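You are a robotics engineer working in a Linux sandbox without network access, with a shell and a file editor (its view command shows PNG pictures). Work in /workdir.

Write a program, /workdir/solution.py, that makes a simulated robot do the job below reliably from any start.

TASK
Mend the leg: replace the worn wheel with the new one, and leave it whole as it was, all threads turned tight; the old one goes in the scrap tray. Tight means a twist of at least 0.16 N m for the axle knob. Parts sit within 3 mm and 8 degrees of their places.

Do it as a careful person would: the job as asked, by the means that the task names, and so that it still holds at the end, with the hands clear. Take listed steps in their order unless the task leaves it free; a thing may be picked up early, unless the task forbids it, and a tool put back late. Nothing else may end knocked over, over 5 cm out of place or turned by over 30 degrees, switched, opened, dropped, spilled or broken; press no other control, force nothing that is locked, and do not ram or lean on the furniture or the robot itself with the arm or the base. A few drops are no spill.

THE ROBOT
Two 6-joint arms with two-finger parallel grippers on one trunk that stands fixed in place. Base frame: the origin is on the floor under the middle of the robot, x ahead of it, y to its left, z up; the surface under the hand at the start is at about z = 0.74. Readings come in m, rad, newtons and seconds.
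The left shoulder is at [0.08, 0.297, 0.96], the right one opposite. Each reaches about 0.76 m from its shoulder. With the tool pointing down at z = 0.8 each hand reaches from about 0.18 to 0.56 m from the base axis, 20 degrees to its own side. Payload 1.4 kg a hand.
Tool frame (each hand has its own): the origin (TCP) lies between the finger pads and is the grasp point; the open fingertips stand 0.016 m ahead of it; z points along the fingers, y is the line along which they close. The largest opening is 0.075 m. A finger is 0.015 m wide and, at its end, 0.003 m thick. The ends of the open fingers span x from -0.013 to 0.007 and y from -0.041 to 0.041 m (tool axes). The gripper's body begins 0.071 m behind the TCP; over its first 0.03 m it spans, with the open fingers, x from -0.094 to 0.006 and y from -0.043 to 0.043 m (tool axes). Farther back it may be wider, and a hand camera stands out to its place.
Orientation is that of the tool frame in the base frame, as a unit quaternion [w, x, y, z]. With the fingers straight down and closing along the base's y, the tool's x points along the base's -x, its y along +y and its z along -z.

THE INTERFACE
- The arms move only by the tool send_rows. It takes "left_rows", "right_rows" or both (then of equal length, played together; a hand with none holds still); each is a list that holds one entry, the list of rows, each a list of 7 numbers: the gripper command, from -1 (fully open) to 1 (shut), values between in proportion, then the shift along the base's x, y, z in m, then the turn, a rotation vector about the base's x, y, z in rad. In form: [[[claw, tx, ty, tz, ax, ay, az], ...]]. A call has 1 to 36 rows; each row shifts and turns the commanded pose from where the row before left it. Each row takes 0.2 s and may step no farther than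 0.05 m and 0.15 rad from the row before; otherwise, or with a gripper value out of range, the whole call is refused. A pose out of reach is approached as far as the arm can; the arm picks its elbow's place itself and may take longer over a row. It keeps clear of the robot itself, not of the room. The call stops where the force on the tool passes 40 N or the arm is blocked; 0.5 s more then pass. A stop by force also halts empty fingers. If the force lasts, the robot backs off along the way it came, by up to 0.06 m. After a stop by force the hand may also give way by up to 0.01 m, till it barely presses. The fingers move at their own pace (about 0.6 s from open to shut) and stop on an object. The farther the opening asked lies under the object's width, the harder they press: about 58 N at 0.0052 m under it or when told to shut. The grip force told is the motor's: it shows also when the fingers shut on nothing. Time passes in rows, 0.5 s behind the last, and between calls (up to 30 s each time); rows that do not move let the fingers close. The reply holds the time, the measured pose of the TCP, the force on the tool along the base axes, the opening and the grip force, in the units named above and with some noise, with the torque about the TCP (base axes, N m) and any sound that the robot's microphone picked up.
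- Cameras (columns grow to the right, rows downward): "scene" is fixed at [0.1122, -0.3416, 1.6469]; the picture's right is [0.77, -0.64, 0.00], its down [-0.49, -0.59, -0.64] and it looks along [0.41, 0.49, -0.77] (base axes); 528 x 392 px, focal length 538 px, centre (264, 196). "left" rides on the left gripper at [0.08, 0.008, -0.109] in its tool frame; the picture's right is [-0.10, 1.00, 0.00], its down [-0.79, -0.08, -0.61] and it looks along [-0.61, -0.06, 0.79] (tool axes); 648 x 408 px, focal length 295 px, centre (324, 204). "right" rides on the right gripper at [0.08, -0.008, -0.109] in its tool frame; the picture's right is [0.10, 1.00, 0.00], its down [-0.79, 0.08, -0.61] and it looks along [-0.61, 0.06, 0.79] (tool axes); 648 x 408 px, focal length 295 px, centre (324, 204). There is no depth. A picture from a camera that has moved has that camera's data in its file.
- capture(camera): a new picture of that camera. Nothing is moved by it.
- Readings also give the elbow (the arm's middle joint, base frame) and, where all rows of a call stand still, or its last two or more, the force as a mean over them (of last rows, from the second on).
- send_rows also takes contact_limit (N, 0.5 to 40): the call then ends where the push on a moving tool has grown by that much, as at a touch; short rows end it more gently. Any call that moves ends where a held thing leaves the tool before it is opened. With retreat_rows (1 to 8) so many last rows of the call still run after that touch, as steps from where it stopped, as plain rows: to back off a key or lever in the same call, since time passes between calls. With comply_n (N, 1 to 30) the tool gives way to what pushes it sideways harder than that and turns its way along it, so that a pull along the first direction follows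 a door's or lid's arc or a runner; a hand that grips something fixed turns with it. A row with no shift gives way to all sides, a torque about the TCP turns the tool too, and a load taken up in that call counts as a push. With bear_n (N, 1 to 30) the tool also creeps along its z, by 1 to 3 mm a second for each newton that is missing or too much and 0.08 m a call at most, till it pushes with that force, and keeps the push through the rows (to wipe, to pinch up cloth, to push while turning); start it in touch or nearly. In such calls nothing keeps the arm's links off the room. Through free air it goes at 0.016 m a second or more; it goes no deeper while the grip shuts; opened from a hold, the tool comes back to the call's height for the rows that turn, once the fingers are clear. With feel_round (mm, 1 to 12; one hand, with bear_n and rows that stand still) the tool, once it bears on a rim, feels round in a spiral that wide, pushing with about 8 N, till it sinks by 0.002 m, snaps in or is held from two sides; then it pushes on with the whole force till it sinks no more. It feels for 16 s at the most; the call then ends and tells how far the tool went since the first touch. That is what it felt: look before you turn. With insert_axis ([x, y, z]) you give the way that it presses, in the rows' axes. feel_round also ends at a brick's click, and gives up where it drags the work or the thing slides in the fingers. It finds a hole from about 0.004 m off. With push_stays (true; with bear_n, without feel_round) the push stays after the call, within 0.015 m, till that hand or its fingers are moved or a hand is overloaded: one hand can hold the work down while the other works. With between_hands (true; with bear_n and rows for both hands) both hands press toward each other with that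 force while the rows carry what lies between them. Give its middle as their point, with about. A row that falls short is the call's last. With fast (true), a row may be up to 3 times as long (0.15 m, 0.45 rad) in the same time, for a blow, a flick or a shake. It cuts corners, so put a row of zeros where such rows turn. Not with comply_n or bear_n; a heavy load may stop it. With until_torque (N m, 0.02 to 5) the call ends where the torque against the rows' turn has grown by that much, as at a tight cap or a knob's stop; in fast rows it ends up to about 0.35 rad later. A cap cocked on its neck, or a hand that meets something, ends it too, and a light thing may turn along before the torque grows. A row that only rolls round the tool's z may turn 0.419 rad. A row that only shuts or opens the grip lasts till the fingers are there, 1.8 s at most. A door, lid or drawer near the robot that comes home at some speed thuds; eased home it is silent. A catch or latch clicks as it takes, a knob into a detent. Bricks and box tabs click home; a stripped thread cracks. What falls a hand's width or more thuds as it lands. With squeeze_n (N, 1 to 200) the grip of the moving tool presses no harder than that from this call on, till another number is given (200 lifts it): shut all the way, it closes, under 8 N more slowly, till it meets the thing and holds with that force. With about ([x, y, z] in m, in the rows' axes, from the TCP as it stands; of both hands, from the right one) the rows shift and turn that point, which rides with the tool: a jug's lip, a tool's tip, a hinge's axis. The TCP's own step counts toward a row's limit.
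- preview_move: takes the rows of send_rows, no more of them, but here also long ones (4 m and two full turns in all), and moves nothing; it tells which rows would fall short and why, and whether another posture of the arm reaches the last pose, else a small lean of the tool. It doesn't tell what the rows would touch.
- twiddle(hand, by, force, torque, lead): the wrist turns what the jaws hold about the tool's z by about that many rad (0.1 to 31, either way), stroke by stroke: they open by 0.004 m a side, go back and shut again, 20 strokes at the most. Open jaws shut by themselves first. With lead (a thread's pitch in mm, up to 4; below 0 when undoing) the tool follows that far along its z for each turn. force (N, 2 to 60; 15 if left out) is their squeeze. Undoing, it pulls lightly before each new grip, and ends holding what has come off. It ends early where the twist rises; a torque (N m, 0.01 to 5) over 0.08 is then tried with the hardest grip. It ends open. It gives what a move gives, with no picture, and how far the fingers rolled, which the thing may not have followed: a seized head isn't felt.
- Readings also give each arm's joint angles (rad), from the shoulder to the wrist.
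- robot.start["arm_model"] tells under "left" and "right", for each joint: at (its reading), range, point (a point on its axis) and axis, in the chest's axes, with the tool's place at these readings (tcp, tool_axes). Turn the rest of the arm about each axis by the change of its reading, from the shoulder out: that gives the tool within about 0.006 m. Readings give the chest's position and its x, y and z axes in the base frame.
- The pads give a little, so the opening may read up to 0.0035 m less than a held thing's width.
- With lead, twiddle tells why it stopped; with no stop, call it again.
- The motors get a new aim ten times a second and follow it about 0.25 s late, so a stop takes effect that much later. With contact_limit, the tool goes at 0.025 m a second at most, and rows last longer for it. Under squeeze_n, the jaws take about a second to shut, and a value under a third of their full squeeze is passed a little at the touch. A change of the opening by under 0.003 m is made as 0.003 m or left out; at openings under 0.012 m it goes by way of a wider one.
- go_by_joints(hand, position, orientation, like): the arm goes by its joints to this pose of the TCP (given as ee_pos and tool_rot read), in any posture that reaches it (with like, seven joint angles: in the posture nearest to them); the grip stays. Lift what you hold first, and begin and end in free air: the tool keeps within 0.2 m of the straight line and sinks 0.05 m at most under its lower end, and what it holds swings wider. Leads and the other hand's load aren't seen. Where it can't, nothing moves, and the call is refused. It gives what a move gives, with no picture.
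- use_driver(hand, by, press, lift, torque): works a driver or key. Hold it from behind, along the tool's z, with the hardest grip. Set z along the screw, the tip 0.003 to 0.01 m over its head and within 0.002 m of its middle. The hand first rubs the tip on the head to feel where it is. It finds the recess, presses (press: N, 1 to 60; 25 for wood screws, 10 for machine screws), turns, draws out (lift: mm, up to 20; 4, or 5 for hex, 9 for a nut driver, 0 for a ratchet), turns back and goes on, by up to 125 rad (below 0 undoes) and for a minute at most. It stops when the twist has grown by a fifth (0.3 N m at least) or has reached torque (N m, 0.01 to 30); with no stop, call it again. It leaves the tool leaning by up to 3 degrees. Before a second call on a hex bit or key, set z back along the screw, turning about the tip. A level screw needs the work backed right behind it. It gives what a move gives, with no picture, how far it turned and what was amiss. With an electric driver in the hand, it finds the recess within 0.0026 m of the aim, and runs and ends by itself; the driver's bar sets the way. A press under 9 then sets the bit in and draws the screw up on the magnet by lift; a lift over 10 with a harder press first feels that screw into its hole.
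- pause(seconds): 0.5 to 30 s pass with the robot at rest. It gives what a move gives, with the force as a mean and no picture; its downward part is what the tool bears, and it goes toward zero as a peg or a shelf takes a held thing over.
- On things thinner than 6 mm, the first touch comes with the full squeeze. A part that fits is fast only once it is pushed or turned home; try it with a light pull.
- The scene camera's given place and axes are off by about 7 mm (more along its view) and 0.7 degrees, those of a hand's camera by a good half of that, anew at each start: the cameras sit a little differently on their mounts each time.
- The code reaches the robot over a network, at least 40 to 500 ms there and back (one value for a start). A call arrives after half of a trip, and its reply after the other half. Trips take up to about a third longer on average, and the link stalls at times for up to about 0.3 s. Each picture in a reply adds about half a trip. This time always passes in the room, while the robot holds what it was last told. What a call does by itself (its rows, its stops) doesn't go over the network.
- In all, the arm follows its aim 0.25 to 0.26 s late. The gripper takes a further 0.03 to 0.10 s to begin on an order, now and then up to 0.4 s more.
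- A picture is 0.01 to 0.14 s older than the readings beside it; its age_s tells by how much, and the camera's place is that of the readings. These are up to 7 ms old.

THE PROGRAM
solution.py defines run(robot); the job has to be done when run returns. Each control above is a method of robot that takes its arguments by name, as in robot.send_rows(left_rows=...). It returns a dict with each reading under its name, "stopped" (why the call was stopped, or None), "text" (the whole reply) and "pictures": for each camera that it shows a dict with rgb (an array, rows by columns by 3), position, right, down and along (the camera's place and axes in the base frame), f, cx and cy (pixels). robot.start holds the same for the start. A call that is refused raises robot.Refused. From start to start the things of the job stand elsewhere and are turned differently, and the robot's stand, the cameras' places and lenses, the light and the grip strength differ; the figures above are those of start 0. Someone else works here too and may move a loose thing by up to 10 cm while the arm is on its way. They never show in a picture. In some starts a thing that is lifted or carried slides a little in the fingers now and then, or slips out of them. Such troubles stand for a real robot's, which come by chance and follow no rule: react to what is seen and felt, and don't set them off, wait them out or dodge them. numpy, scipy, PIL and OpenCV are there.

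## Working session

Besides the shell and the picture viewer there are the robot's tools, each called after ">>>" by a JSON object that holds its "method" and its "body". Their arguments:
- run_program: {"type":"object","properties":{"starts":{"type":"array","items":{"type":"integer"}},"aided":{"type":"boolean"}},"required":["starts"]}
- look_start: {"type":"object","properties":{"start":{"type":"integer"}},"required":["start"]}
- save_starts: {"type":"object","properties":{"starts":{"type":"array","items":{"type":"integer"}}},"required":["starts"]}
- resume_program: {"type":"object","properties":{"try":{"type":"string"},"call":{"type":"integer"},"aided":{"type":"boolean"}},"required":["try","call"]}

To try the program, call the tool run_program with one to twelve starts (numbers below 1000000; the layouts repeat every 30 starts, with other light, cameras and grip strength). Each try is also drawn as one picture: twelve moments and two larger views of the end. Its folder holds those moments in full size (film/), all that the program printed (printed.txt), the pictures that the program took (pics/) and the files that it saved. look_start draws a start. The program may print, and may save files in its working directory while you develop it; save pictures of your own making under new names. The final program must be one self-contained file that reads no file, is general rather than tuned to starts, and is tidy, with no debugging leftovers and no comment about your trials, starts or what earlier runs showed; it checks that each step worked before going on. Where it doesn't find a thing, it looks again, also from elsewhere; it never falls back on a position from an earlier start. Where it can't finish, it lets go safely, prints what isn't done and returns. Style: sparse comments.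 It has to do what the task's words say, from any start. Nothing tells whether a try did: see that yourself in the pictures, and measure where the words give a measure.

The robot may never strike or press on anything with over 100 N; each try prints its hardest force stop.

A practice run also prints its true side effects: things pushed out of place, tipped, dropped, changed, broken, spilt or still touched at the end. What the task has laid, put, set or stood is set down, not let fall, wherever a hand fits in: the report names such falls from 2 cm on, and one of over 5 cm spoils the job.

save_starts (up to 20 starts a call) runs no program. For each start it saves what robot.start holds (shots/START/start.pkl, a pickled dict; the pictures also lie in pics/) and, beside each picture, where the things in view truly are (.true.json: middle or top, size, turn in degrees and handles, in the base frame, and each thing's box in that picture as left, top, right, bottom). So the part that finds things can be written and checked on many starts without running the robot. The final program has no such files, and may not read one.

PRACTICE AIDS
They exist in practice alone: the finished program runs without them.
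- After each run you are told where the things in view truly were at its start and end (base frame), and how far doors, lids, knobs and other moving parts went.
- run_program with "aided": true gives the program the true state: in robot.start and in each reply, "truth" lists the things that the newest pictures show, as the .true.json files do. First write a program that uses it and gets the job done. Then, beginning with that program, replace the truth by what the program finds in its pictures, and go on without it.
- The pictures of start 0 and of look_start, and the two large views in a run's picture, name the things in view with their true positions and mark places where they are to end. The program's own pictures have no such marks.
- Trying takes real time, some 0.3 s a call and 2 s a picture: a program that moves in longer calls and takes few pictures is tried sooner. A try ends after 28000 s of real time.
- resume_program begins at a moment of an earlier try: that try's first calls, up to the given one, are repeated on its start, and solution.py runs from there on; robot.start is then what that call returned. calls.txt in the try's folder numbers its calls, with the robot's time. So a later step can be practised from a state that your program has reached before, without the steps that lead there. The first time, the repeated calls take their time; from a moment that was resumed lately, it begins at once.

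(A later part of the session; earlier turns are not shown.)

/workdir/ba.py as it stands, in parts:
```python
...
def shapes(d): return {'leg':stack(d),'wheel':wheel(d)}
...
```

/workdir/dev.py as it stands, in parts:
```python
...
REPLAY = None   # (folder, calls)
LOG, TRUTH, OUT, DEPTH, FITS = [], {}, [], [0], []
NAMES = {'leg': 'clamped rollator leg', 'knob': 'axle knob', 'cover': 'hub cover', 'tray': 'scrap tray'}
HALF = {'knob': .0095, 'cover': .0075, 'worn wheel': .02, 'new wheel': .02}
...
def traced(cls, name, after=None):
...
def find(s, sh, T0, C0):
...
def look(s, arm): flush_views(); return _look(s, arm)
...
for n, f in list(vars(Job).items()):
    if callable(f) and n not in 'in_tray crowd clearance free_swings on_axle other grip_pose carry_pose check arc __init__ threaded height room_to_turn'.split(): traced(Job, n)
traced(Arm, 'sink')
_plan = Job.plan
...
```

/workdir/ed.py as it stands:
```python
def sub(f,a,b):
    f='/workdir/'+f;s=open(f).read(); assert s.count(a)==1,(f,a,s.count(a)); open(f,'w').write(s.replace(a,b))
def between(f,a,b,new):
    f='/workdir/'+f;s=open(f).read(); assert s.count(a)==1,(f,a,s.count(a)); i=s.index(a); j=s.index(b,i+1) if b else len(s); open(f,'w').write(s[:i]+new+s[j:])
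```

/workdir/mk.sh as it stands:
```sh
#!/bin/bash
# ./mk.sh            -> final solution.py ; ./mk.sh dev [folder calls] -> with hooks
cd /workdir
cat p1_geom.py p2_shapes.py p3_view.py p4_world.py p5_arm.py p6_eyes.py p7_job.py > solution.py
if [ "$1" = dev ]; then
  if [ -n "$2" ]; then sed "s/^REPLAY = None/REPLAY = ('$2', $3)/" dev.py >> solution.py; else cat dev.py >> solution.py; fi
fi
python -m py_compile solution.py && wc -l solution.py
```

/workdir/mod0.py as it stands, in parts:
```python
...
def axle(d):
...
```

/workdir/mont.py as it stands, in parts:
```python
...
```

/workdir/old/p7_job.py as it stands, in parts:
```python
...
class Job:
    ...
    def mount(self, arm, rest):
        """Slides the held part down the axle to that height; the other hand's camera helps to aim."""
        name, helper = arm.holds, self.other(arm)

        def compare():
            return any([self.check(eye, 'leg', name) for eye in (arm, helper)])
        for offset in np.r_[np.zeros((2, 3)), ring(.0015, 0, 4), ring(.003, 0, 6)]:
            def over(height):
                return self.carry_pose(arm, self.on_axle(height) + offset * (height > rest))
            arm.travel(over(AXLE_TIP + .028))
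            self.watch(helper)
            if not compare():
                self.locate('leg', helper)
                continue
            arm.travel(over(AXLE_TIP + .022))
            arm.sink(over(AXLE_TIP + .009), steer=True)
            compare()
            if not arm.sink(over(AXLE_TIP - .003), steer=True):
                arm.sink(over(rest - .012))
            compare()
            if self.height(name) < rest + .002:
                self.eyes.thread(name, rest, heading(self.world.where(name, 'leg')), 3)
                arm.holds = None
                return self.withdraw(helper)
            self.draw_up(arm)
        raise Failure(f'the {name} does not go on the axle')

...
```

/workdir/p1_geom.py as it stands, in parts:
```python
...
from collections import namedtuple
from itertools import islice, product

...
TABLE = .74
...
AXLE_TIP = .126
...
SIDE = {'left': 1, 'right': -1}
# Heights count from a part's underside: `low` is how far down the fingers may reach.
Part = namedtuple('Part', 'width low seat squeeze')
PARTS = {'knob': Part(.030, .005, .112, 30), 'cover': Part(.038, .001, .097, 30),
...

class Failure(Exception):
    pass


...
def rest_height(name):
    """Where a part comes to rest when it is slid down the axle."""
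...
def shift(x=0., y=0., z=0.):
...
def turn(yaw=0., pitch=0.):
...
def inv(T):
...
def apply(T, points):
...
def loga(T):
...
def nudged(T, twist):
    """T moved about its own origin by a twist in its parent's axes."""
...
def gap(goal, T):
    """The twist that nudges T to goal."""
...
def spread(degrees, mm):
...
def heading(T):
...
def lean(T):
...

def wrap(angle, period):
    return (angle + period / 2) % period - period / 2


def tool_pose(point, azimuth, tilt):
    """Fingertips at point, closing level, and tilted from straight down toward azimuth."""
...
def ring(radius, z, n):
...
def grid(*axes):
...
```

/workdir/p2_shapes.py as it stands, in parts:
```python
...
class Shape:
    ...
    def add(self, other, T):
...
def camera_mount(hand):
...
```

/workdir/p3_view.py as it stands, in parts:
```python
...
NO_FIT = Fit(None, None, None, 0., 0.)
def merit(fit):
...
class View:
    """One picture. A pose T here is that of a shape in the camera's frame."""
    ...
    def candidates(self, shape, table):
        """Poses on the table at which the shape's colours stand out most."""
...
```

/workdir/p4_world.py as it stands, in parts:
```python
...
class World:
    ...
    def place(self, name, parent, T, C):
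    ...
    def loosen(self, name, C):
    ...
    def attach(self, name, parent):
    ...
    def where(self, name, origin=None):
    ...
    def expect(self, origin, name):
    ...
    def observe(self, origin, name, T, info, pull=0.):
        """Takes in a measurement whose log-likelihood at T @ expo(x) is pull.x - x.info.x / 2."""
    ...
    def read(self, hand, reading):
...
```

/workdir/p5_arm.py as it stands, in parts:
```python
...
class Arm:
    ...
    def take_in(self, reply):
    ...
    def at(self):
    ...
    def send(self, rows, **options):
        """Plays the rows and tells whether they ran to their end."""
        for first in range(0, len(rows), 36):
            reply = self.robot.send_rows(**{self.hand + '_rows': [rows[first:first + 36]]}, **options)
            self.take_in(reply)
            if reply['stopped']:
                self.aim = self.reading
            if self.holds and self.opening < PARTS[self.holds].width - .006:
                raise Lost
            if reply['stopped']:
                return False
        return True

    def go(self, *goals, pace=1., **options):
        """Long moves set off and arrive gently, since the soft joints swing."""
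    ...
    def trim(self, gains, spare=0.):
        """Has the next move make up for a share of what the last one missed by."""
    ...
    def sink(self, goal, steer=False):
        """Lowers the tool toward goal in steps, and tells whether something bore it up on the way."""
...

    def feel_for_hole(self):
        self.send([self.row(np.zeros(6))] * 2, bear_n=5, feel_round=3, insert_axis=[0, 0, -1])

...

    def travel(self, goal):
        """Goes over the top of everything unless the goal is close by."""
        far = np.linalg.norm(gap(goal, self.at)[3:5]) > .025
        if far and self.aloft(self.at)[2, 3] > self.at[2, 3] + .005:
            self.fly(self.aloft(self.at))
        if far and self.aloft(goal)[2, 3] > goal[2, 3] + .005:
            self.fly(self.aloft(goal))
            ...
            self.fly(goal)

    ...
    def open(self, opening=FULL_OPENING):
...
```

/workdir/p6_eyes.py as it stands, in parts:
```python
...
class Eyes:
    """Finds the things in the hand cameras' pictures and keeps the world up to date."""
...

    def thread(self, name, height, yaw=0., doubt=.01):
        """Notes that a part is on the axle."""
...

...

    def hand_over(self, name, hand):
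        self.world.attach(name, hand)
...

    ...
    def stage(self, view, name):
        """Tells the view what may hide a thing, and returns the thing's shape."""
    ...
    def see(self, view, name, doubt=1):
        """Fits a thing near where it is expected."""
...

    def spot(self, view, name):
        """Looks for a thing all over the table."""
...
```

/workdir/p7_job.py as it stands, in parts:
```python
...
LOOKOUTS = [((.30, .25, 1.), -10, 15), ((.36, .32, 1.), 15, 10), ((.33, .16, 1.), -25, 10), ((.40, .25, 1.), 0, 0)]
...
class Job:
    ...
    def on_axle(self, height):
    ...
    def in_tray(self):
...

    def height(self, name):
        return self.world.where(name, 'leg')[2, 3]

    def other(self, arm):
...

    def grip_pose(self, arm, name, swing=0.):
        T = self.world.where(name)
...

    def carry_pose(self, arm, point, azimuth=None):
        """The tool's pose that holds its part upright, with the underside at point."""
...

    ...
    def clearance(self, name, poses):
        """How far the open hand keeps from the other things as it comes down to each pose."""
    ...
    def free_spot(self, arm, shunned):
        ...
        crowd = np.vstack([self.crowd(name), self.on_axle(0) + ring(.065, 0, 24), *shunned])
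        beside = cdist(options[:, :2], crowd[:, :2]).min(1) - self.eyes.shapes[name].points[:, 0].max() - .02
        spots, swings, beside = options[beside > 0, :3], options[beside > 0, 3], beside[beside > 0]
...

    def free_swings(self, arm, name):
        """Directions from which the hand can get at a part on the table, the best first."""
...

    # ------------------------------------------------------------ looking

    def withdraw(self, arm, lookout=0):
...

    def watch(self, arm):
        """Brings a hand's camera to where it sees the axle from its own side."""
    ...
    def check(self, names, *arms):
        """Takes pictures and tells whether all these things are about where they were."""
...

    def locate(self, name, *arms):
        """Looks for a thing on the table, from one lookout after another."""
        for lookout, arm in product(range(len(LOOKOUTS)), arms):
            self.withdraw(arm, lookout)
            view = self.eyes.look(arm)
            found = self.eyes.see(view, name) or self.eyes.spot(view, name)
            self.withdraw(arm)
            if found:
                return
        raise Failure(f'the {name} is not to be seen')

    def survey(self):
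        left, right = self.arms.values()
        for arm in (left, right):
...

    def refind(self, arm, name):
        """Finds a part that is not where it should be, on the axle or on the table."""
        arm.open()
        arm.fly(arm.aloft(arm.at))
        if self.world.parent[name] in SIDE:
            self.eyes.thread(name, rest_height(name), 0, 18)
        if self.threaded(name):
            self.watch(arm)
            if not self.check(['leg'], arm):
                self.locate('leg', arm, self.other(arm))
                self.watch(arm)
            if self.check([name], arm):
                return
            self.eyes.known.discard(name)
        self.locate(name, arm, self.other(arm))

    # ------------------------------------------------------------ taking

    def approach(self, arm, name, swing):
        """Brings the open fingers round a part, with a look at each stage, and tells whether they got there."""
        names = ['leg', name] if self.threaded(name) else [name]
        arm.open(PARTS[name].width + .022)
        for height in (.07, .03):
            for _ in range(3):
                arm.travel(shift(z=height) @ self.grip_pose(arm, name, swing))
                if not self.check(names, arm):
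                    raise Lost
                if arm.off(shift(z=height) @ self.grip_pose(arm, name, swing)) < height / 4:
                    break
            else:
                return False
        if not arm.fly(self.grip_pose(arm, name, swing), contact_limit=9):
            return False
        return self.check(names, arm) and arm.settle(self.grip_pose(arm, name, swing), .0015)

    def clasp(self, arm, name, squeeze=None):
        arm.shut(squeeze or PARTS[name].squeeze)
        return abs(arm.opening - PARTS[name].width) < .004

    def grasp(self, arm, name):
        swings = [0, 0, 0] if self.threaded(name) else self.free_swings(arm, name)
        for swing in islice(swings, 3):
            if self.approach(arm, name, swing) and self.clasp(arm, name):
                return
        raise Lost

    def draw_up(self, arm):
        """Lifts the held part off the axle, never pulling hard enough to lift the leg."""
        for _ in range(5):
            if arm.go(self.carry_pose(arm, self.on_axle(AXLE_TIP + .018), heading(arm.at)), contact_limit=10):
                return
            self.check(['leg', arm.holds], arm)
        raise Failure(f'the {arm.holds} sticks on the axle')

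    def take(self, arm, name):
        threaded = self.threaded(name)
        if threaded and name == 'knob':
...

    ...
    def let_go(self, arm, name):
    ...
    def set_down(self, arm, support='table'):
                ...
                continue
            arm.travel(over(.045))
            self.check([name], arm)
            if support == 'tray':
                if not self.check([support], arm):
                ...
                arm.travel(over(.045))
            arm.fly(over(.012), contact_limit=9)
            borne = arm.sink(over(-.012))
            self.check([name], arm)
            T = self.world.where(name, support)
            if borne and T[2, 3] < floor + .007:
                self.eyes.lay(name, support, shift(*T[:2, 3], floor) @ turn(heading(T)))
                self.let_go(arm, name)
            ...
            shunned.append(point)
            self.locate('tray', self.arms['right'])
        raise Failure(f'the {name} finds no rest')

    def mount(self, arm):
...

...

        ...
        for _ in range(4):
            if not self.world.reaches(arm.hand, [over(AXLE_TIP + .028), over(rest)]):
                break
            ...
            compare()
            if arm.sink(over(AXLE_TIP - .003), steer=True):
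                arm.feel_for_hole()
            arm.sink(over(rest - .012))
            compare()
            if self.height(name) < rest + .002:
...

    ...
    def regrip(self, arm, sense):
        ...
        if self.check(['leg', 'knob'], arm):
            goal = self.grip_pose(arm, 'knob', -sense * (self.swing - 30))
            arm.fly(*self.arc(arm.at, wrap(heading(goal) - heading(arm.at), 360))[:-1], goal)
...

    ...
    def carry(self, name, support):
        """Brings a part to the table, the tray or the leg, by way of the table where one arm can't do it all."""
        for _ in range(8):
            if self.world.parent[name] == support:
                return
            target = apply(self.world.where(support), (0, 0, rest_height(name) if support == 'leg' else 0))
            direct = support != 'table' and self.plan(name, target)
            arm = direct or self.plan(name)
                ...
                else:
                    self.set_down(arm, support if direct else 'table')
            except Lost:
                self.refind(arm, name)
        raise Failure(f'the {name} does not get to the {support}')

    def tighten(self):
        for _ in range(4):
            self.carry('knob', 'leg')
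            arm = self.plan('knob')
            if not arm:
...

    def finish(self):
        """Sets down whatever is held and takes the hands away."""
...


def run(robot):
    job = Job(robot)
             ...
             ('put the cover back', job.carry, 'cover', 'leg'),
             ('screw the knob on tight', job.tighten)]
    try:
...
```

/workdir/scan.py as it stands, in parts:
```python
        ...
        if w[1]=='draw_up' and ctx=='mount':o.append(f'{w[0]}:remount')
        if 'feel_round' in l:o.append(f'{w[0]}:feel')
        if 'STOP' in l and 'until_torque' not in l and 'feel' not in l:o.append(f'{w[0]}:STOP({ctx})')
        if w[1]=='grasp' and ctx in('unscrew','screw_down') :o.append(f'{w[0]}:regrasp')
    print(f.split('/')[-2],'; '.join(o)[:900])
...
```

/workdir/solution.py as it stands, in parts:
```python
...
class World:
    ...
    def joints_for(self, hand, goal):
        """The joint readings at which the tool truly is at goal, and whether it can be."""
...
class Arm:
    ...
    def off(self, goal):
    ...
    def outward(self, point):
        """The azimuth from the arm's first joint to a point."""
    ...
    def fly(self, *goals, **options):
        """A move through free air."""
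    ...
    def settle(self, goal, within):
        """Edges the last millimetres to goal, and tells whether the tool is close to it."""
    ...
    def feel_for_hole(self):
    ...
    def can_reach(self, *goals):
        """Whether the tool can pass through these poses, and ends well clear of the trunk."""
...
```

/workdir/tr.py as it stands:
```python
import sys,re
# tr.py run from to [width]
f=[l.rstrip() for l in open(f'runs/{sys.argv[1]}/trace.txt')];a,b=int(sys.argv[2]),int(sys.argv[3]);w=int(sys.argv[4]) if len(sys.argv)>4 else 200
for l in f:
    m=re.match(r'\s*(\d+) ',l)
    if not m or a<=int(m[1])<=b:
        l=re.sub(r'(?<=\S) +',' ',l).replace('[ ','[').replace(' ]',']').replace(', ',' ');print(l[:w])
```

```bash
cd /workdir && for s in 10 11 12 13; do grep -n " mount left" runs/018_start$s/trace.txt | head -1; grep -B1 -A1 "plan new wheel" runs/018_start$s/trace.txt | grep -- "->" | tail -1; done
cat > extra.py <<'E'
_mount = Job.mount
def wiggle(arm, goal, mode):
    """goal: tool pose at the present level on the axis"""
    z0 = arm.at[2, 3]; part = arm.world.offset[arm.holds]
    arm.trim(np.eye(6)[5])
    for radius in (.0015, .0025, .0035):
        goals = []
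        for k in range(1, 13):
            a = k * np.pi / 6; r = radius * min(k / 2, 1, (12 - k) / 2)
            tw = (4 * (-1) ** (k // 2) if 'T' in mode and k < 11 else 0)
            dz = -.007 + (.005 * (k // 2 % 2) if 'P' in mode and k < 11 else 0)
            goals.append(shift(r * np.cos(a), r * np.sin(a), dz) @ goal @ part @ turn(tw) @ inv(part))
        arm.go(*goals)
        if arm.at[2, 3] < z0 - .003: return radius
    return None
def mount(self, arm):
    if arm.holds != 'new wheel': return _mount(self, arm)
    name, helper, rest = arm.holds, self.other(arm), rest_height(arm.holds)
    def over(height, d=(0, 0, 0)): return self.carry_pose(arm, self.on_axle(height) + d)
    def compare(): return self.check(['leg', name], arm, helper)
    arm.travel(over(AXLE_TIP + .028)); self.watch(helper); compare()
    for k in range(NTRIAL):
        mode = MODES[k % len(MODES)]; a = np.radians(137 * (k // len(MODES))); d = .0013 * np.array([np.cos(a), np.sin(a), 0])
        g0 = self.world.offset[name]
        arm.travel(over(AXLE_TIP + .022, d)); arm.sink(over(AXLE_TIP + .009, d), steer=True)
        borne = arm.sink(over(AXLE_TIP - .003, d), steer=True); ev = []
        for _ in range(5):
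            if not borne: arm.sink(over(.088, d))
            h = self.height(name); e = self.world.where(name, 'leg')
            if h < .091: break
            r = wiggle(arm, over(h, d), mode); ev.append(f'h{1e3*h:.1f} e{np.round(1e3*e[:2,3],1)} l{lean(e):.1f} r{r}'); borne = False
            if r is None: break
        h = self.height(name)
        self.draw_up(arm); compare()
        s = loga(inv(g0) @ self.world.offset[name])
        print(k, mode, f'end {1e3*h:.0f}', f'slid {np.degrees(np.linalg.norm(s[:2])):.1f}', '; '.join(ev))
    raise Done
Job.mount = mount
NTRIAL, MODES = 12, ['S', 'ST', 'SP']
E
```

```text
362:235  mount left 
218    -> left 26 36
415:271  mount left 
254    -> left 28 36
542:343  mount left 
326    -> left 30 36
389:255  mount left 
238    -> left 32 36
```

```bash
cd /workdir && ./mk.sh dev 018_start13 255 && sed -n 255,257p runs/018_start13/calls.txt | cut -c1-150; grep -c . runs/018_start13/calls.txt; head -3 runs/018_start13/calls.txt | cut -c1-150; python tr.py 018_start13 253 257 120
```

```text
1423 solution.py
255 402.9 s send_rows
256 404.7 s send_rows
257 408.9 s send_rows
550
1 2.4 s send_rows
2 4.0 s pause
3 4.1 s capture
253 l t400 n1 at [558.2 307.6 786.1] az0.8 lag [-0.1 0.8 0.4] [0.1 -0.3 -0.] f [0.0 -0.2 0.4] [0.0 0.01 0.0] w53.8
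253 clasp left new wheel
254 l t402 n3 at [558.1 307.2 785.9] az0.6 lag [-0.3 0.5 0.2] [0.1 0.2 -0.2] f [-1.4 -0.2 0.0] [-0.03 -0.04 0.0] w32.8 {
255 l t403 n2 at [548.7 308.1 805.2] az0.8 lag [-9.5 0.8 -15.7] [-0.1 2.6 0.2] f [1.1 -0.6 -1.9] [0.01 0.0 0.04] w32.8
255 mount left
256 l t405 n6 at [547.5 308.6 937.8] az0.9 lag [-1.4 0.5 -0.2] [-0.1 1.2 0.1] f [-0.7 -0.6 -1.7] [-0.04 0.0 -0.02] w32.8
257 l t409 n18 at [475.3 -71.5 941.5] az-41.9 lag [2.2 4. 1.7] [0.2 0.9 0.4] f [-0.7 1.4 -2.2] [-0.02 -0.05 0.0] w32.8
257 watch right
```

>>> {"method": "resume_program", "body": {"try": "018_start13", "call": 255, "aided": true}}

```text
start 13: the program ran to its end; ended at 722 s after 253 calls; force stops 0; side effects: leg wheel is still touched; picture: runs/020_start13/film.png
truly, at the start (base frame, m): clamped rollator leg middle [0.477, -0.015, 0.803], turned -89.0 degrees; new wheel middle [0.565, 0.211, 0.76], turned -81.0 degrees; hub cover middle [0.478, -0.083, 0.844], turned -89.0 degrees; axle knob middle [0.478, -0.083, 0.862], turned -89.0 degrees; worn wheel middle [0.478, -0.083, 0.817], turned -89.0 degrees; leg scrap top [0.573, -0.305, 0.744], turned -74.0 degrees; scrap tray middle [0.573, -0.305, 0.754], turned -74.0 degrees
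truly, at the end (base frame, m): clamped rollator leg middle [0.477, -0.015, 0.803], turned -89.0 degrees; axle spacer middle [0.478, -0.083, 0.791], turned -89.0 degrees; new wheel middle [0.479, -0.084, 0.902], turned -122.0 degrees; hub cover middle [0.301, -0.022, 0.747], turned -67.0 degrees; worn wheel middle [0.566, -0.306, 0.764], turned -116.0 degrees; scrap tray middle [0.573, -0.305, 0.754], turned -74.0 degrees; rollator leg leaflet middle [0.824, -0.051, 0.873], turned -88.0 degrees
0 S end 125 slid 0.2 h126.1 e[ 0.2  0.6] l0.2 rNone
1 ST end 87 slid 0.1 h126.4 e[-0.3  0.8] l0.2 r0.0025
2 SP end 86 slid 0.2 h126.4 e[ 0.3  1. ] l0.7 r0.0035
3 S end 88 slid 0.1 
4 ST end 87 slid 0.1 h128.8 e[-0.6 -1.4] l0.6 r0.0015
5 SP end 88 slid 0.0 
6 S end 126 slid 0.1 h126.3 e[ 1.1 -0.4] l0.5 rNone
7 ST end 88 slid 0.1 h125.1 e[ 0.4 -0.1] l0.6 r0.0025
8 SP end 127 slid 1.1 h128.9 e[ 0.4 -0.1] l0.4 rNone
9 S end 88 slid 0.3 h111.2 e[-0.7  1. ] l0.3 r0.0035
10 ST end 87 slid 0.2 h124.1 e[-1.7  0.3] l0.3 r0.0015
11 SP end 89 slid 0.1 
calls 508 pics 75 misses 5
```

```bash
cd /workdir && python - <<'E'
from ed import *
sub('extra.py',"for radius in (.0015, .0025, .0035):","for radius in ((.0001, .0002, .002, .0035) if mode == 'T' else (.001, .002, .003, .004)):")
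sub('extra.py',"tw = (4 * (-1) ** (k // 2) if 'T' in mode and k < 11 else 0)","tw = ((7 * np.sin(k * np.pi / 2.5) if 'W' in mode else 4 * (-1) ** (k // 2)) if 'T' in mode and k < 11 else 0)")
sub('extra.py',"d = .0013 *","d = .0018 *")
sub('extra.py',"12, ['S', 'ST', 'SP']","18, ['T', 'ST', 'STW']")
E
./mk.sh dev 018_start13 255
```

```text
1423 solution.py
```

>>> {"method": "resume_program", "body": {"try": "018_start13", "call": 255, "aided": true}}

```text
start 13: the program ran to its end; ended at 909 s after 404 calls; force stops 0; side effects: leg wheel is still touched; picture: runs/021_start13/film.png
truly, at the start (base frame, m): clamped rollator leg middle [0.477, -0.015, 0.803], turned -89.0 degrees; new wheel middle [0.565, 0.211, 0.76], turned -81.0 degrees; hub cover middle [0.478, -0.083, 0.844], turned -89.0 degrees; axle knob middle [0.478, -0.083, 0.862], turned -89.0 degrees; worn wheel middle [0.478, -0.083, 0.817], turned -89.0 degrees; leg scrap top [0.573, -0.305, 0.744], turned -74.0 degrees; scrap tray middle [0.573, -0.305, 0.754], turned -74.0 degrees
truly, at the end (base frame, m): clamped rollator leg middle [0.477, -0.015, 0.803], turned -89.0 degrees; axle spacer middle [0.477, -0.083, 0.791], turned -89.0 degrees; new wheel middle [0.477, -0.083, 0.892], turned -111.0 degrees; hub cover middle [0.301, -0.022, 0.747], turned -67.0 degrees; scrap tray middle [0.573, -0.305, 0.754], turned -74.0 degrees; rollator leg leaflet middle [0.824, -0.051, 0.873], turned -88.0 degrees
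0 T end 88 slid 0.4 h125.0 e[ 0.2  1.1] l0.2 r0.0002; h112.2 e[-0.2  0.5] l0.9 r0.0001
1 ST end 127 slid 0.3 h127.6 e[ 0.6  1.1] l0.5 rNone
2 STW end 86 slid 0.3 h125.3 e[-0.6  1. ] l0.3 r0.002
3 T end 86 slid 0.1 h126.9 e[-2.2 -1.9] l0.4 r0.0001
4 ST end 87 slid 0.0 h125.4 e[-1.5 -0.9] l0.6 r0.001
5 STW end 86 slid 0.0 h127.7 e[-1.3 -2.6] l0.3 r0.001
6 T end 127 slid 0.1 h131.9 e[ 2.5 -0.6] l0.6 r0.0001; h126.8 e[ 4.1  1. ] l1.1 rNone
7 ST end 126 slid 0.1 h125.9 e[ 1.9  0.8] l0.3 rNone
8 STW end 87 slid 0.1 h126.4 e[ 1.7  0.1] l0.2 r0.002
9 T end 88 slid 0.1 
10 ST end 89 slid 0.1 
11 STW end 88 slid 0.1 h110.5 e[-1.6  1.2] l0.5 r0.001
12 T end 89 slid 0.0 h125.8 e[-0.4 -2.2] l0.4 r0.0001
13 ST end 126 slid 2.2 h129.2 e[ 0.7 -2.7] l0.2 r0.002; h126.1 e[ 2.3 -1.5] l1.1 rNone
14 STW end 87 slid 0.0 h125.4 e[ 0.1 -0.9] l0.5 r0.001
15 T end 126 slid 2.9 h126.6 e[ 1.3  1.5] l0.4 rNone
16 ST end 88 slid 2.0 h125.1 e[ 0.7  1.7] l0.4 r0.001
17 STW end 88 slid 1.6 h126.1 e[ 0.7  0.2] l0.3 r0.002; h104.4 e[ 0.   0.4] l0.3 r0.001; h97.4 e[ 0.3 -0.2] l0.2 r0.001
calls 659 pics 87 misses 5
```

```bash
cd /workdir && rm extra.py; ls runs/018_start8/o2[01]*.jpg; python tr.py 018_start8 205 216 190; python mont.py v/m.png 2 .5 runs/018_start8/o211.jpg runs/018_start8/o213.jpg runs/018_start8/o248.jpg runs/018_start17/o262.jpg
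```

```text
runs/018_start8/o201.jpg
runs/018_start8/o210.jpg
runs/018_start8/o211.jpg
runs/018_start8/o212.jpg
runs/018_start8/o214.jpg
runs/018_start8/o215.jpg
runs/018_start8/o216.jpg
runs/018_start8/o218.jpg
runs/018_start8/o219.jpg
205 r t322 n4 at [407.1 -33.6 921.1] az37.9 lag [-1.4 -1.4 -9.3] [-0.8 1.1 -0.] f [-0.1 -0.6 -1.5] [0.01 -0.03 0.0] w31.2 {'contact_limit': 10}
205 set_down right tray
206 r t323 n1 at [406. -34.5 933.8] az37.9 lag [-1. -1. -4.2] [-0.5 0.6 0.1] f [-1.2 -0.9 -1.7] [-0.01 -0.04 -0.03] w31.2
207 r t326 n13 at [537.3 -268.3 933.1] az3.8 lag [-2.4 1.8 -4.8] [-0.2 1. 0.2] f [-0.2 0.4 -1.7] [0.01 -0.02 0.0] w31.2
208 r t328 n6 at [535.4 -271.5 833.] az3.6 lag [-4.4 -0.4 -2.5] [-0.3 0.8 0.2] f [2.3 0.2 -0.1] [-0.03 0.01 -0.04] w31.2
210 see r worn wheel 0.52/145 innov [0.9 -0.2 -0.1] [0.2 -0.2 -0.] | in leg [145.8 229.4 46.4] lean 1.1 yaw -35.9 inhand [10.9 0.2 45.8] | true [537. -273. 788.] tilt 1 yaw -155.0 est [537. 
211 MISS r tray 0.29/21 innov [1.2 0.1 -1.] [-0. 0. 0.2]
211 locate tray left right
211 withdraw left 0
212 see l tray 0.56/82 innov [-0.5 0.5 -0.1] [-0. 0. -0.2] | true [543. -269. 754.] tilt 0 yaw -91.0 est [542.4 -271.2 739.6] 89.7
212 withdraw left
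213 r t331 n1 at [535.2 -271.4 832.6] az3.6 lag [-5. 0.1 -3.] [-0.5 1. 0.2] f [-0.9 0.9 -1.1] [-0.03 0.02 -0.05] w31.2
214 see r worn wheel 0.52/145 innov [0.1 -0. 0.] [0. -0.1 -0.] | in leg [145.8 229.4 46.3] lean 1.1 yaw -35.9 inhand [10.9 0.2 45.7] | true [537. -273. 788.] tilt 1 yaw -155.0 est [537. -271
215 MISS r tray 0.32/23 innov [1.4 0. -1.2] [-0. 0. 0.2]
215 locate tray left right
215 withdraw left 0
216 see l tray 0.57/82 innov [-0.5 0.1 -0.2] [-0. 0. -0.2] | true [543. -269. 754.] tilt 0 yaw -91.0 est [542.4 -271.4 739.6] 89.7
216 withdraw left[ WARN:0@0.034] global loadsave.cpp:275 findDecoder imread_('runs/018_start8/o213.jpg'): can't open/read file: check file path/integrity
Traceback (most recent call last):
  File "/workdir/mont.py", line 12, in <module>
    mont(sys.argv[4:],int(sys.argv[2]),sys.argv[1],float(sys.argv[3]))
    ~~~~^^^^^^^^^^^^^^^^^^^^^^^^^^^^^^^^^^^^^^^^^^^^^^^^^^^^^^^^^^^^^^
  File "/workdir/mont.py", line 4, in mont
    h=max(i.shape[0] for i in ims); w=max(i.shape[1] for i in ims)
  File "/workdir/mont.py", line 4, in <genexpr>
    h=max(i.shape[0] for i in ims); w=max(i.shape[1] for i in ims)
          ^^^^^^^
AttributeError: 'NoneType' object has no attribute 'shape'
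```

```bash
cd /workdir && python mont.py v/m.png 2 .5 runs/018_start8/o211.jpg runs/018_start8/o212.jpg runs/018_start8/o248.jpg runs/018_start17/o262.jpg
```

```text
(no output)
```

View /workdir/v/m.png

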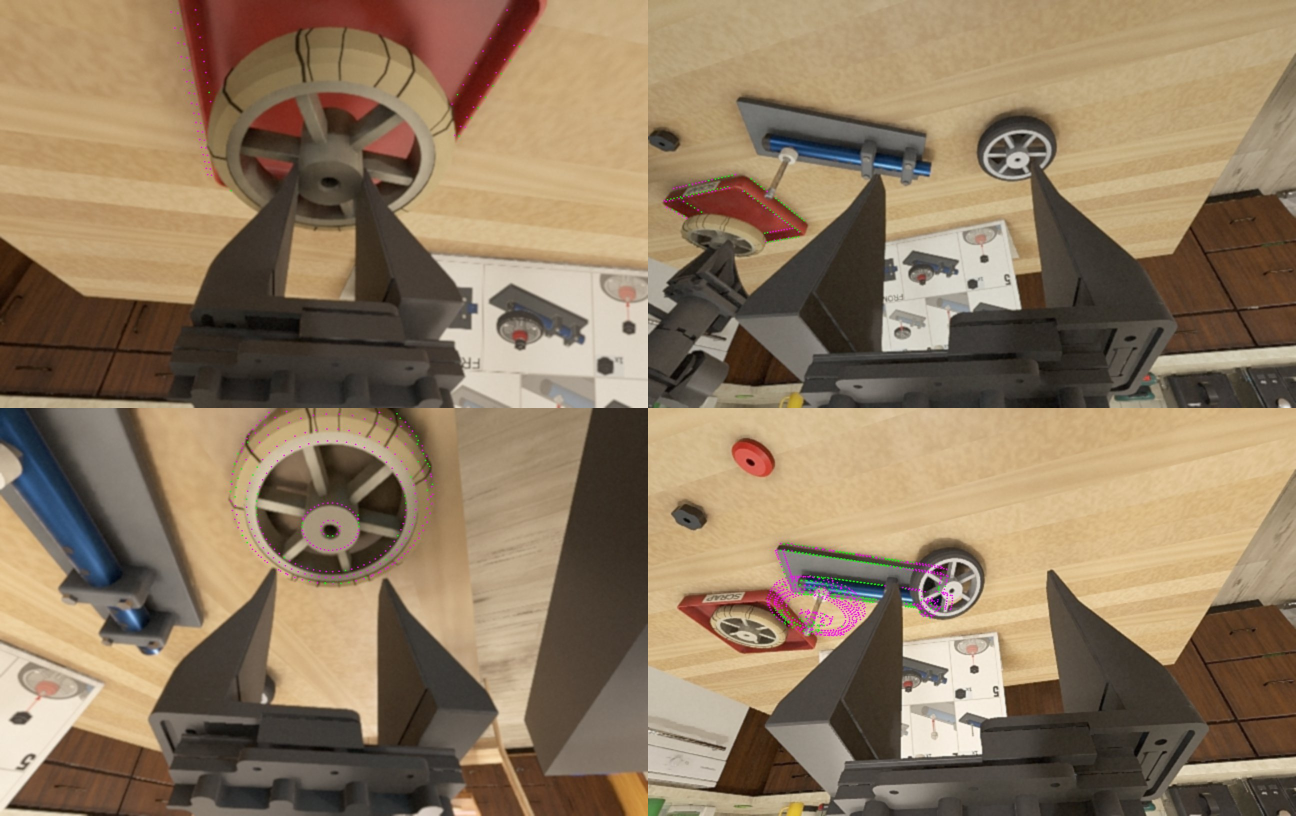

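```bash
cd /workdir && cp p*.py old/ && python - <<'E'
from ed import *
between('p1_geom.py',"Part = namedtuple","\n\nclass Failure",'''Part = namedtuple('Part', 'radius width low seat squeeze')
PARTS = {'knob': Part(.016, .030, .005, .112, 30), 'cover': Part(.020, .038, .001, .097, 30),
         'worn wheel': Part(.062, .032, .029, .057, 55), 'new wheel': Part(.062, .032, .029, .057, 55)}
''')
sub('p1_geom.py','''def wrap(angle''','''def upright(T):
    """T turned about its origin, by the shortest way, till its z points up."""
    axis = np.cross(T[:3, 2], (0, 0, 1))
    return nudged(T, np.r_[axis * np.radians(lean(T)) / (np.linalg.norm(axis) + 1e-12), 0, 0, 0])


def wrap(angle''')
sub('p5_arm.py','''- .006:
                raise Lost''','''- .006:
                self.holds = None
                raise Lost''')
between('p5_arm.py',"    def feel_for_hole","    def travel",'''    def wiggle(self, goal):
        """Twists the held part to and fro in ever wider circles, pressing lightly, and tells whether it sank."""
        part, level = self.world.offset[self.holds], self.at[2, 3]
        self.trim(np.eye(6)[5])
        for radius in (.001, .002, .003, .004):
            points = [*ring(radius, -.007, 10), (0, 0, -.007)]
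            self.go(*(shift(*point) @ goal @ part @ turn(7 * np.sin(k * np.pi / 2.5)) @ inv(part)
                      for k, point in enumerate(points)))
            sunk = level - self.at[2, 3]
            if sunk > .003:
                break
        self.go(shift(z=-sunk) @ goal)
        return sunk > .003

    def aloft(self, T):
        """T raised till the hand and its load clear the axle."""
        load = apply(T @ self.world.offset[self.holds], ring(PARTS[self.holds].radius, 0, 12))[:, 2] if self.holds else []
        return shift(z=max(TABLE + AXLE_TIP + .028 - min([T[2, 3] - .024, *load]), 0)) @ T

''')
between('p6_eyes.py',"    def thread","    def hand_over",'''    def thread(self, name, height, yaw=0., yaw_doubt=.01, height_doubt=.4):
        """Notes that a part is on the axle."""
        self.world.place(name, 'leg', shift(z=height) @ turn(yaw), spread((.2, .2, yaw_doubt), (.15, .15, height_doubt)))
        self.known.add(name)

    def lay(self, name, support, floor):
        """Notes that a part has come to rest on a level surface."""
        self.world.attach(name, support)
        self.world.loosen(name, spread((5, 5, 5 if self.shapes[name].period else .01), (2, 2, 1.5)))
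        T = upright(self.world.offset[name])
        self.world.observe(support, name, shift(z=floor - T[2, 3]) @ T, np.linalg.inv(spread((.1, .1, 1e3), (1e3, 1e3, .2))))

''')
between('p6_eyes.py',"    def spot",None,'''    def guesses(self, view, name):
        """Poses and their covariances: flat on the table, or for a part also propped up on something."""
        period = self.shapes[name].period
        yaw = 18 if period == 60 else 6 if period else .01
        spots = view.candidates(self.stage(view, name), self.world.where('table', view.camera))
        if name == 'leg':
            spots += [T @ shift(-.12) @ turn(180) for T in spots[:3]]
        for T in spots:
            yield False, T, spread((.1, .1, yaw), (25, 25, .2))
        for T in spots[:3] if name in PARTS else ():
            ray = self.world.where(view.camera, 'table')[:3, 3] - T[:3, 3]
            ray *= .02 / ray[2]
            for tilt in [np.zeros(3), *ring(.4, 0, 6)]:
                yield True, nudged(T, np.r_[tilt, ray]), spread((10, 10, yaw), 10) + block_diag(np.zeros((3, 3)), np.outer(ray, ray))

    def spot(self, view, name):
        """Looks for a thing all over the table."""
        self.known.discard(name)
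        self.world.place(name, 'table', np.eye(4), np.eye(6))
        fits = {False: NO_FIT, True: NO_FIT}
        for propped, T, C in self.guesses(view, name):
            self.world.place(name, 'table', T, C)
            fit = view.find(self.stage(view, name), *self.world.expect(view.camera, name))
            fits[propped] = max(fits[propped], fit, key=merit)
        propped = merit(fits[True]) > 1.25 * merit(fits[False])
        fit = fits[propped]
        if fit.score < .45 or fit.support < 25:
            return False
        T, yaw = self.world.where(view.camera, 'table') @ fit.T, 90 if self.shapes[name].period else .01
        if propped:
            self.world.place(name, 'table', T, spread((30, 30, yaw), 300))
        else:
            self.world.place(name, 'table', shift(z=-T[2, 3]) @ upright(T), spread((.1, .1, yaw), (300, 300, .2)))
        self.world.observe(view.camera, name, *fit[:3])
        self.known.add(name)
        return True


''')
E
cat > sn.py <<'E'
import time
d=pickle.load(open('/workdir/runs/018_start17/log.pkl','rb'))['log']
J.eyes.known.discard('new wheel')
for a in J.arms.values(): a.opening=.075; a.holds=None
for i in range(256,290):
    n,k,r=d[i]
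    if n=='send_rows':
        for h in SIDE:
            if h+'_rows' in k: J.arms[h].take_in(r)
    if n=='capture':
        h=k['camera'];v=View(r['pictures'][h]);v.hand,v.camera=h,h+' camera';J.world.read(h,v.place@inv(camera_mount(h)))
        t=time.time();ok=J.eyes.spot(v,'new wheel');T=J.world.where('new wheel')
        print(i+1,h,ok,OUT[-1][:50].strip(),1e3*apply(T,(0,0,.02)),'lean %.1f'%lean(T),'%.1fs'%(time.time()-t),[(x['centre'],x['tilt']) for x in r['truth'] if x['name']=='new wheel'])
        ok=J.eyes.see(v,'leg');print('    ',OUT[-1][:60].strip())
E
grep -n "def after_see" dev.py
```

```text
54:def after_see(eyes, r, view, name, doubt=1):
```

```bash
cd /workdir && python - <<'E'
from ed import *
sub('p7_job.py',"self.eyes.lay(name, support, shift(*T[:2, 3], floor) @ turn(heading(T)))","self.eyes.lay(name, support, floor)")
E
./mk.sh dev && python off.py 018_start17 256 sn.py
```

```text
1461 solution.py
calls 256 pics 51 misses 3
259 left False 256   MISS l new wheel 0.43/79 [449.6  -9.2 779.9] lean 22.9 5.2s [([0.526, 0.159, 0.778], 27)]
     256   see l leg 0.64/177 innov [-1.2  1.9  2.3] [ 0.3 -0.5 -
262 left True 256   see l new wheel 0.76/230 | in leg [-189.8  - [ 523.3  150.8  778.7] lean 27.5 5.3s [([0.526, 0.159, 0.778], 27)]
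     256   see l leg 0.79/178 innov [-1.6 -2.  -0.1] [ 0.2  0.1 -
264 right True 256   see r new wheel 0.52/109 | in leg [ 160.8  1 [ 539.8 -264.6  761.1] lean 0.0 5.1s [([0.526, 0.159, 0.778], 27)]
     256   see r leg 0.57/172 innov [ 3.5  0.1 -0.4] [-0.2 -0.2
267 left True 256   see l new wheel 0.75/243 | in leg [-187.1  - [ 523.4  147.6  777.8] lean 27.3 5.6s [([0.526, 0.159, 0.778], 27)]
     256   see l leg 0.63/97 innov [ 2.5 -1.  -0.3] [ 0.   0.  -0
271 right True 256   see r new wheel 0.60/170 | in leg [ 162.8  1 [ 537.7 -266.4  764.9] lean 0.4 5.4s [([0.526, 0.159, 0.778], 27)]
     256   see r leg 0.71/184 innov [ 3.9  1.5  0.6] [-0.1  0.1
275 left True 256   see l new wheel 0.73/208 | in leg [-190.7  - [ 525.9  149.   780.8] lean 27.9 5.7s [([0.526, 0.159, 0.778], 27)]
     256   see l leg 0.69/153 innov [-1.5  1.4  1.7] [ 0.3 -0.1 -
279 right True 256   see r new wheel 0.63/203 | in leg [ 159.1  1 [ 534.5 -262.3  765.9] lean 1.0 5.9s [([0.526, 0.159, 0.778], 27)]
     256   see r leg 0.64/158 innov [-0.1 -1.9  0.1] [-0.1 -0.
283 left True 256   see l new wheel 0.78/213 | in leg [-188.6  - [ 524.4  146.8  780.1] lean 27.3 6.0s [([0.526, 0.159, 0.778], 27)]
     256   see l leg 0.67/187 innov [ 1.1 -0.1  1.3] [ 0.1 -0.3 -
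287 right True 256   see r new wheel 0.64/185 | in leg [-185.2  - [ 519.7  145.4  777.7] lean 26.9 5.4s [([0.526, 0.159, 0.778], 27)]
     256   see r leg 0.63/186 innov [ 4.9 -2.5 -0.6] [-0.2 -0.2
```

```bash
cd /workdir && python - <<'E'
from ed import *
sub('p6_eyes.py','''            fits[propped] = max(fits[propped], fit, key=merit)
''','''            if merit(fit) > merit(fits[propped]) and not self.occupied(view, name, fit.T):
                fits[propped] = fit
''')
sub('p6_eyes.py','''    def spot(self''','''    def occupied(self, view, name, T):
        """Whether another part is known to be where this one seems to be."""
        others = self.known & set(PARTS) if name in PARTS else ()
        return any(np.linalg.norm(gap(T, self.world.where(other, view.camera))[3:]) < .8 * min(PARTS[name].radius, PARTS[other].radius)
                   for other in others)

    def spot(self''')
E
./mk.sh dev >/dev/null
cat > sn.py <<'E'
import time,copy
d=pickle.load(open(f'/workdir/runs/{REPLAY[0]}/log.pkl','rb'))['log']
A,B=REPLAY[1],int(args[3])
if '17' in REPLAY[0]: J.eyes.known.discard('new wheel')
for i in range(A,B):
    n,k,r=d[i]
    if n=='send_rows':
        for h in SIDE:
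            if h+'_rows' in k: J.arms[h].take_in(r)
    if n=='capture':
        h=k['camera'];v=View(r['pictures'][h]);v.hand,v.camera=h,h+' camera';J.world.read(h,v.place@inv(camera_mount(h)))
        o=f'{i+1} {h[0]}'
        for name in ('knob','cover','new wheel'):
            E=copy.copy(J.eyes);E.world=copy.deepcopy(J.world);E.known=set(J.eyes.known)
            t=[x for x in r['truth'] if x['name']==NAMES.get(name,name)]
            FITS.clear();ok=Eyes.spot.__wrapped__(E,v,name);T=E.world.where(name)
            F=sorted([(merit(f[0]),f[0].score,np.linalg.norm((E.world.where(v.camera)@f[0].T)[:3,3]+(0,0,HALF[name])-TRUTH[NAMES.get(name,name)]['centre'])) for f in FITS if f[0].T is not None])[::-1]
            tr=[f'{s:.2f}/{m/s:.0f}' for m,s,e in F if e<.04][:1];fa=[f'{s:.2f}/{m/s:.0f}' for m,s,e in F if e>.04][:1]
            err=1e3*(T[:3,3]+(0,0,HALF[name])-TRUTH[NAMES.get(name,name)]['centre'])
            o+=f" | {name[:3]} {'V' if t else '-'} {'OK' if ok else 'no'} T{tr} F{fa}"+(f' err {np.linalg.norm(err):.0f} z{err[2]:.0f} l{lean(T):.0f}' if ok else '')
        print(o.replace("'",""))
E
python off.py 018_start17 256 sn.py 290 & python off.py 018_start11 246 sn.py 256 > /tmp/a & python off.py 018_start13 230 sn.py 241 > /tmp/b; wait; cat /tmp/a /tmp/b; nproc
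```

```text
calls 256 pics 51 misses 3
259 l | kno V OK T[0.77/40] F[0.55/29] err 11 z2 l0 | cov V OK T[0.80/81] F[0.49/23] err 5 z2 l0 | new V no T[] F[0.43/79]
262 l | kno V OK T[0.83/54] F[0.42/20] err 8 z2 l0 | cov V OK T[0.90/92] F[0.46/23] err 5 z2 l0 | new V OK T[0.75/228] F[0.67/85] err 17 z4 l28
264 r | kno V OK T[0.81/56] F[0.52/15] err 11 z2 l0 | cov V OK T[0.87/88] F[0.58/18] err 9 z2 l0 | new V OK T[0.58/119] F[0.61/90] err 18 z2 l27
267 l | kno V no T[] F[0.39/23] | cov V OK T[] F[0.53/32] err 178 z31 l36 | new V OK T[0.75/242] F[0.39/75] err 19 z3 l27
271 r | kno V no T[] F[0.48/12] | cov V no T[] F[0.37/24] | new V no T[] F[0.59/173]
275 l | kno V OK T[0.89/52] F[0.49/13] err 7 z2 l0 | cov V OK T[0.86/89] F[0.51/19] err 4 z2 l0 | new V OK T[0.73/208] F[0.43/123] err 17 z6 l28
279 r | kno V OK T[0.74/36] F[0.41/19] err 10 z2 l0 | cov V OK T[0.85/87] F[0.54/34] err 8 z2 l0 | new V no T[0.27/36] F[0.64/199]
283 l | kno V no T[] F[0.61/23] | cov V no T[] F[0.41/30] | new V OK T[0.77/214] F[0.65/126] err 18 z5 l27
287 r | kno V no T[] F[0.54/19] | cov V no T[] F[0.36/29] | new V OK T[0.65/182] F[0.62/192] err 20 z2 l27
calls 246 pics 48 misses 3
248 l | kno V OK T[] F[0.55/25] err 515 z17 l46 | cov V no T[] F[0.69/24] | new V OK T[] F[0.58/182] err 78 z-0 l0
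253 l | kno V OK T[0.77/61] F[0.56/14] err 5 z0 l0 | cov V OK T[0.78/81] F[0.36/28] err 7 z0 l0 | new V OK T[] F[0.59/140] err 77 z-0 l0
calls 230 pics 44 misses 3
232 l | kno V OK T[] F[0.62/45] err 579 z-7 l35 | cov V no T[] F[] | new V OK T[0.17/41] F[0.68/166] err 60 z0 l0
238 l | kno V OK T[0.48/24] F[0.50/28] err 52 z32 l25 | cov V OK T[0.76/75] F[0.49/21] err 2 z1 l0 | new V OK T[] F[0.61/160] err 58 z0 l0
2
```

```bash
cd /workdir && python - <<'E'
from ed import *
P='p7_job.py'
sub('p1_geom.py','from itertools import','from contextlib import suppress\nfrom itertools import')
sub('p6_eyes.py','def spot(self, view, name):','def spot(self, view, name, least):')
sub('p6_eyes.py','if fit.score < .45 or','if fit.score < least or')
between(P,"    def grip_pose","    def carry_pose",'''    def grip_pose(self, arm, name, swing, tilt):
        T = self.world.where(name)
        level = upright(T)
        point = apply(level, (0, 0, PARTS[name].low + .006 * np.sin(np.radians(tilt))))
        azimuth = arm.outward(point) + swing
        if name == 'knob':
            azimuth += wrap(heading(level) - azimuth, 60)
        return T @ inv(level) @ tool_pose(point, azimuth, tilt)

''')
sub(P,'''    def height(self, name):''','''    def propped(self, name):
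        return lean(self.world.where(name)) > 6

    def height(self, name):''')
sub(P,"self.eyes.shapes[name].points[:, 0].max() - .02","PARTS[name].radius - .02")
between(P,"    def free_swings","    # ------------------------------------------------------------ looking",'''    def free_grips(self, arm, name):
        """Swings and tilts at which the hand can get at a loose part, the best first."""
        swings = np.arange(-60, 61, 60) if name == 'knob' else np.arange(-90, 91, 15)
        grips = grid(swings, (0, 15, 30, 40) if self.propped(name) else [self.tilt])
        poses = [self.grip_pose(arm, name, *grip) for grip in grips]
        stretch = np.array([max(.7 - self.world.joints_for(arm.hand, T)[0][2], 0) for T in poses])
        for i in np.argsort(np.abs(grips[:, 0]) / 9000 + stretch / 30 - np.minimum(self.clearance(name, poses), .025)):
            if lean(poses[i]) > 130 and arm.can_reach(shift(z=.07) @ poses[i], poses[i]):
                yield grips[i]

''')
between(P,"    def locate","    def survey",'''    def locate(self, name, *arms):
        """Looks for a thing on the table, from one lookout after another. Small things are easily mistaken."""
        scores = (.7, .55) if name in ('knob', 'cover') else (.45,)
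        for least, lookout, arm in product(scores, range(len(LOOKOUTS)), arms):
            self.withdraw(arm, lookout)
            view = self.eyes.look(arm)
            found = self.eyes.see(view, name) or self.eyes.spot(view, name, least)
            self.withdraw(arm)
            if found:
                return
        raise Failure(f'the {name} is not to be seen')

''')
between(P,"    def refind","    def clasp",'''    def refind(self, arm, name):
        """Finds a part that is not where it should be, on the axle or anywhere else."""
        threaded, seat = self.threaded(name), PARTS[name].seat
        arm.open()
        arm.fly(arm.aloft(arm.at))
        self.withdraw(self.other(arm))
        if threaded or self.world.parent[name] in SIDE:
            self.watch(arm)
            if threaded and not self.check(['leg'], arm):
                self.locate('leg', arm, self.other(arm))
                self.watch(arm)
            self.eyes.thread(name, (seat + AXLE_TIP) / 2, 0, 18, 300 * (AXLE_TIP - seat))
            if self.check([name], arm):
                return
        self.eyes.known.discard(name)
        self.locate(name, arm, self.other(arm))

    # ------------------------------------------------------------ taking

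    def approach(self, arm, name, grip):
        """Brings the open fingers round a part, with a look at each stage, and tells whether they got there."""
        names = ['leg', name] if self.threaded(name) else [name]

        def over(height):
            return shift(z=height) @ self.grip_pose(arm, name, *grip)
        arm.open(PARTS[name].width + .022)
        for height in (.07, .03):
            for _ in range(3):
                arm.travel(over(height))
                if not self.check(names, arm):
                    raise Lost
                if arm.off(over(height)) < height / 4:
                    break
            else:
                return False
        return arm.fly(over(0), contact_limit=9) and self.check(names, arm) and arm.settle(over(0), .0015)

''')
between(P,"    def grasp","    def take",'''    def grasp(self, arm, name):
        grips = [(0, self.tilt)] * 3 if self.threaded(name) else self.free_grips(arm, name)
        for grip in islice(grips, 3):
            if self.approach(arm, name, grip) and self.clasp(arm, name):
                return
        raise Lost

    def draw_up(self, arm):
        """Lifts the held part off the axle, never pulling hard enough to lift the leg."""
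        for _ in range(5):
            arm.fly(self.carry_pose(arm, self.on_axle(AXLE_TIP + .022), heading(arm.at)), contact_limit=10)
            self.check(['leg', arm.holds], arm)
            if self.height(arm.holds) > AXLE_TIP + .004:
                return
        raise Failure(f'the {arm.holds} sticks on the axle')

''')
between(P,"            arm.travel(over(.045))\n            self.check([name], arm)\n","            arm.fly(over(.012), contact",'''            if floor:
                arm.travel(arm.aloft(over(0)))
                if not self.check(['tray'], arm):
                    self.locate('tray', self.other(arm), arm)
                point = self.in_tray()
            arm.travel(over(.045))
            self.check([name], arm)
''')
sub(P,'''            T = self.world.where(name, support)
            if borne and T[2, 3] < floor + .007:''','''            if borne and self.world.where(name, support)[2, 3] < floor + .007:''')
sub(P,"self.locate('tray', self.arms['right'])\n        raise","self.locate('tray', self.other(arm), arm)\n        raise")
sub(P,"[over(AXLE_TIP + .028), over(rest)]):","[over(AXLE_TIP + .028), over(rest)], 28):")
sub(P,'''            if arm.sink(over(AXLE_TIP - .003), steer=True):
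                arm.feel_for_hole()
            arm.sink(over(rest - .012))
''','''            if not arm.sink(over(AXLE_TIP - .003), steer=True):
                arm.sink(over(rest - .012))
            for _ in range(5):
                if self.height(name) < rest + .003 or not arm.wiggle(over(self.height(name))):
                    break
                arm.sink(over(rest - .012))
''')
sub(P,"-sense * (self.swing - 30))","-sense * (self.swing - 30), self.tilt)")
sub(P,'''            if self.world.parent[name] == support:
                return
            target''','''            target''')
sub(P,"direct = support != 'table' and self.plan","direct = support != 'table' and not self.propped(name) and self.plan")
sub(P,'''support if direct else 'table')
''','''support if direct else 'table')
                if self.world.parent[name] == support:
                    return
''')
sub(P,'''            self.carry('knob', 'leg')
''','''            if not self.threaded('knob'):
                self.carry('knob', 'leg')
''')
between(P,"    def finish","def run(",'''    def review(self):
        left, right = self.arms.values()
        for name in ('tray', 'worn wheel'):
            self.locate(name, right, left)
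        if np.abs(self.world.where('worn wheel', 'tray')[:2, 3]).max() > .035:
            self.carry('worn wheel', 'tray')

    def finish(self):
        """Sets down whatever is held and takes the hands away."""
        for arm in self.arms.values():
            with suppress(Failure):
                if arm.holds and cdist([self.world.where(arm.holds)[:3, 3]], [self.on_axle(.09)]) > .037:
                    self.set_down(arm)
            if arm.holds:
                name, arm.holds = arm.holds, None
                arm.sink(shift(z=TABLE - arm.at[2, 3]) @ arm.at)
                self.let_go(arm, name)
            arm.open()
            self.withdraw(arm)


''')
sub(P,"job.tighten)]","job.tighten),\n             ('make sure that the worn wheel is still in the tray', job.review)]")
sub('dev.py','crowd clearance free_swings','crowd clearance free_grips propped')
sub('dev.py',"traced(Arm, 'sink')","traced(Arm, 'sink'); traced(Arm, 'wiggle')")
sub('scan.py',"if 'feel_round' in l:o.append(f'{w[0]}:feel')","if w[1]=='wiggle':o.append(f'{w[0]}:wig')")
sub('scan.py',"if w[1]=='grasp' and ctx in('unscrew','screw_down') :o.append(f'{w[0]}:regrasp')","if w[1]=='grasp' and prev not in('unscrew','screw_down','take') :o.append(f'{w[0]}:regrasp')\n        prev=w[1]")
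E
./mk.sh dev; python -m pyflakes solution.py | head
```

```text
1488 solution.py
python3.13: No module named pyflakes
```

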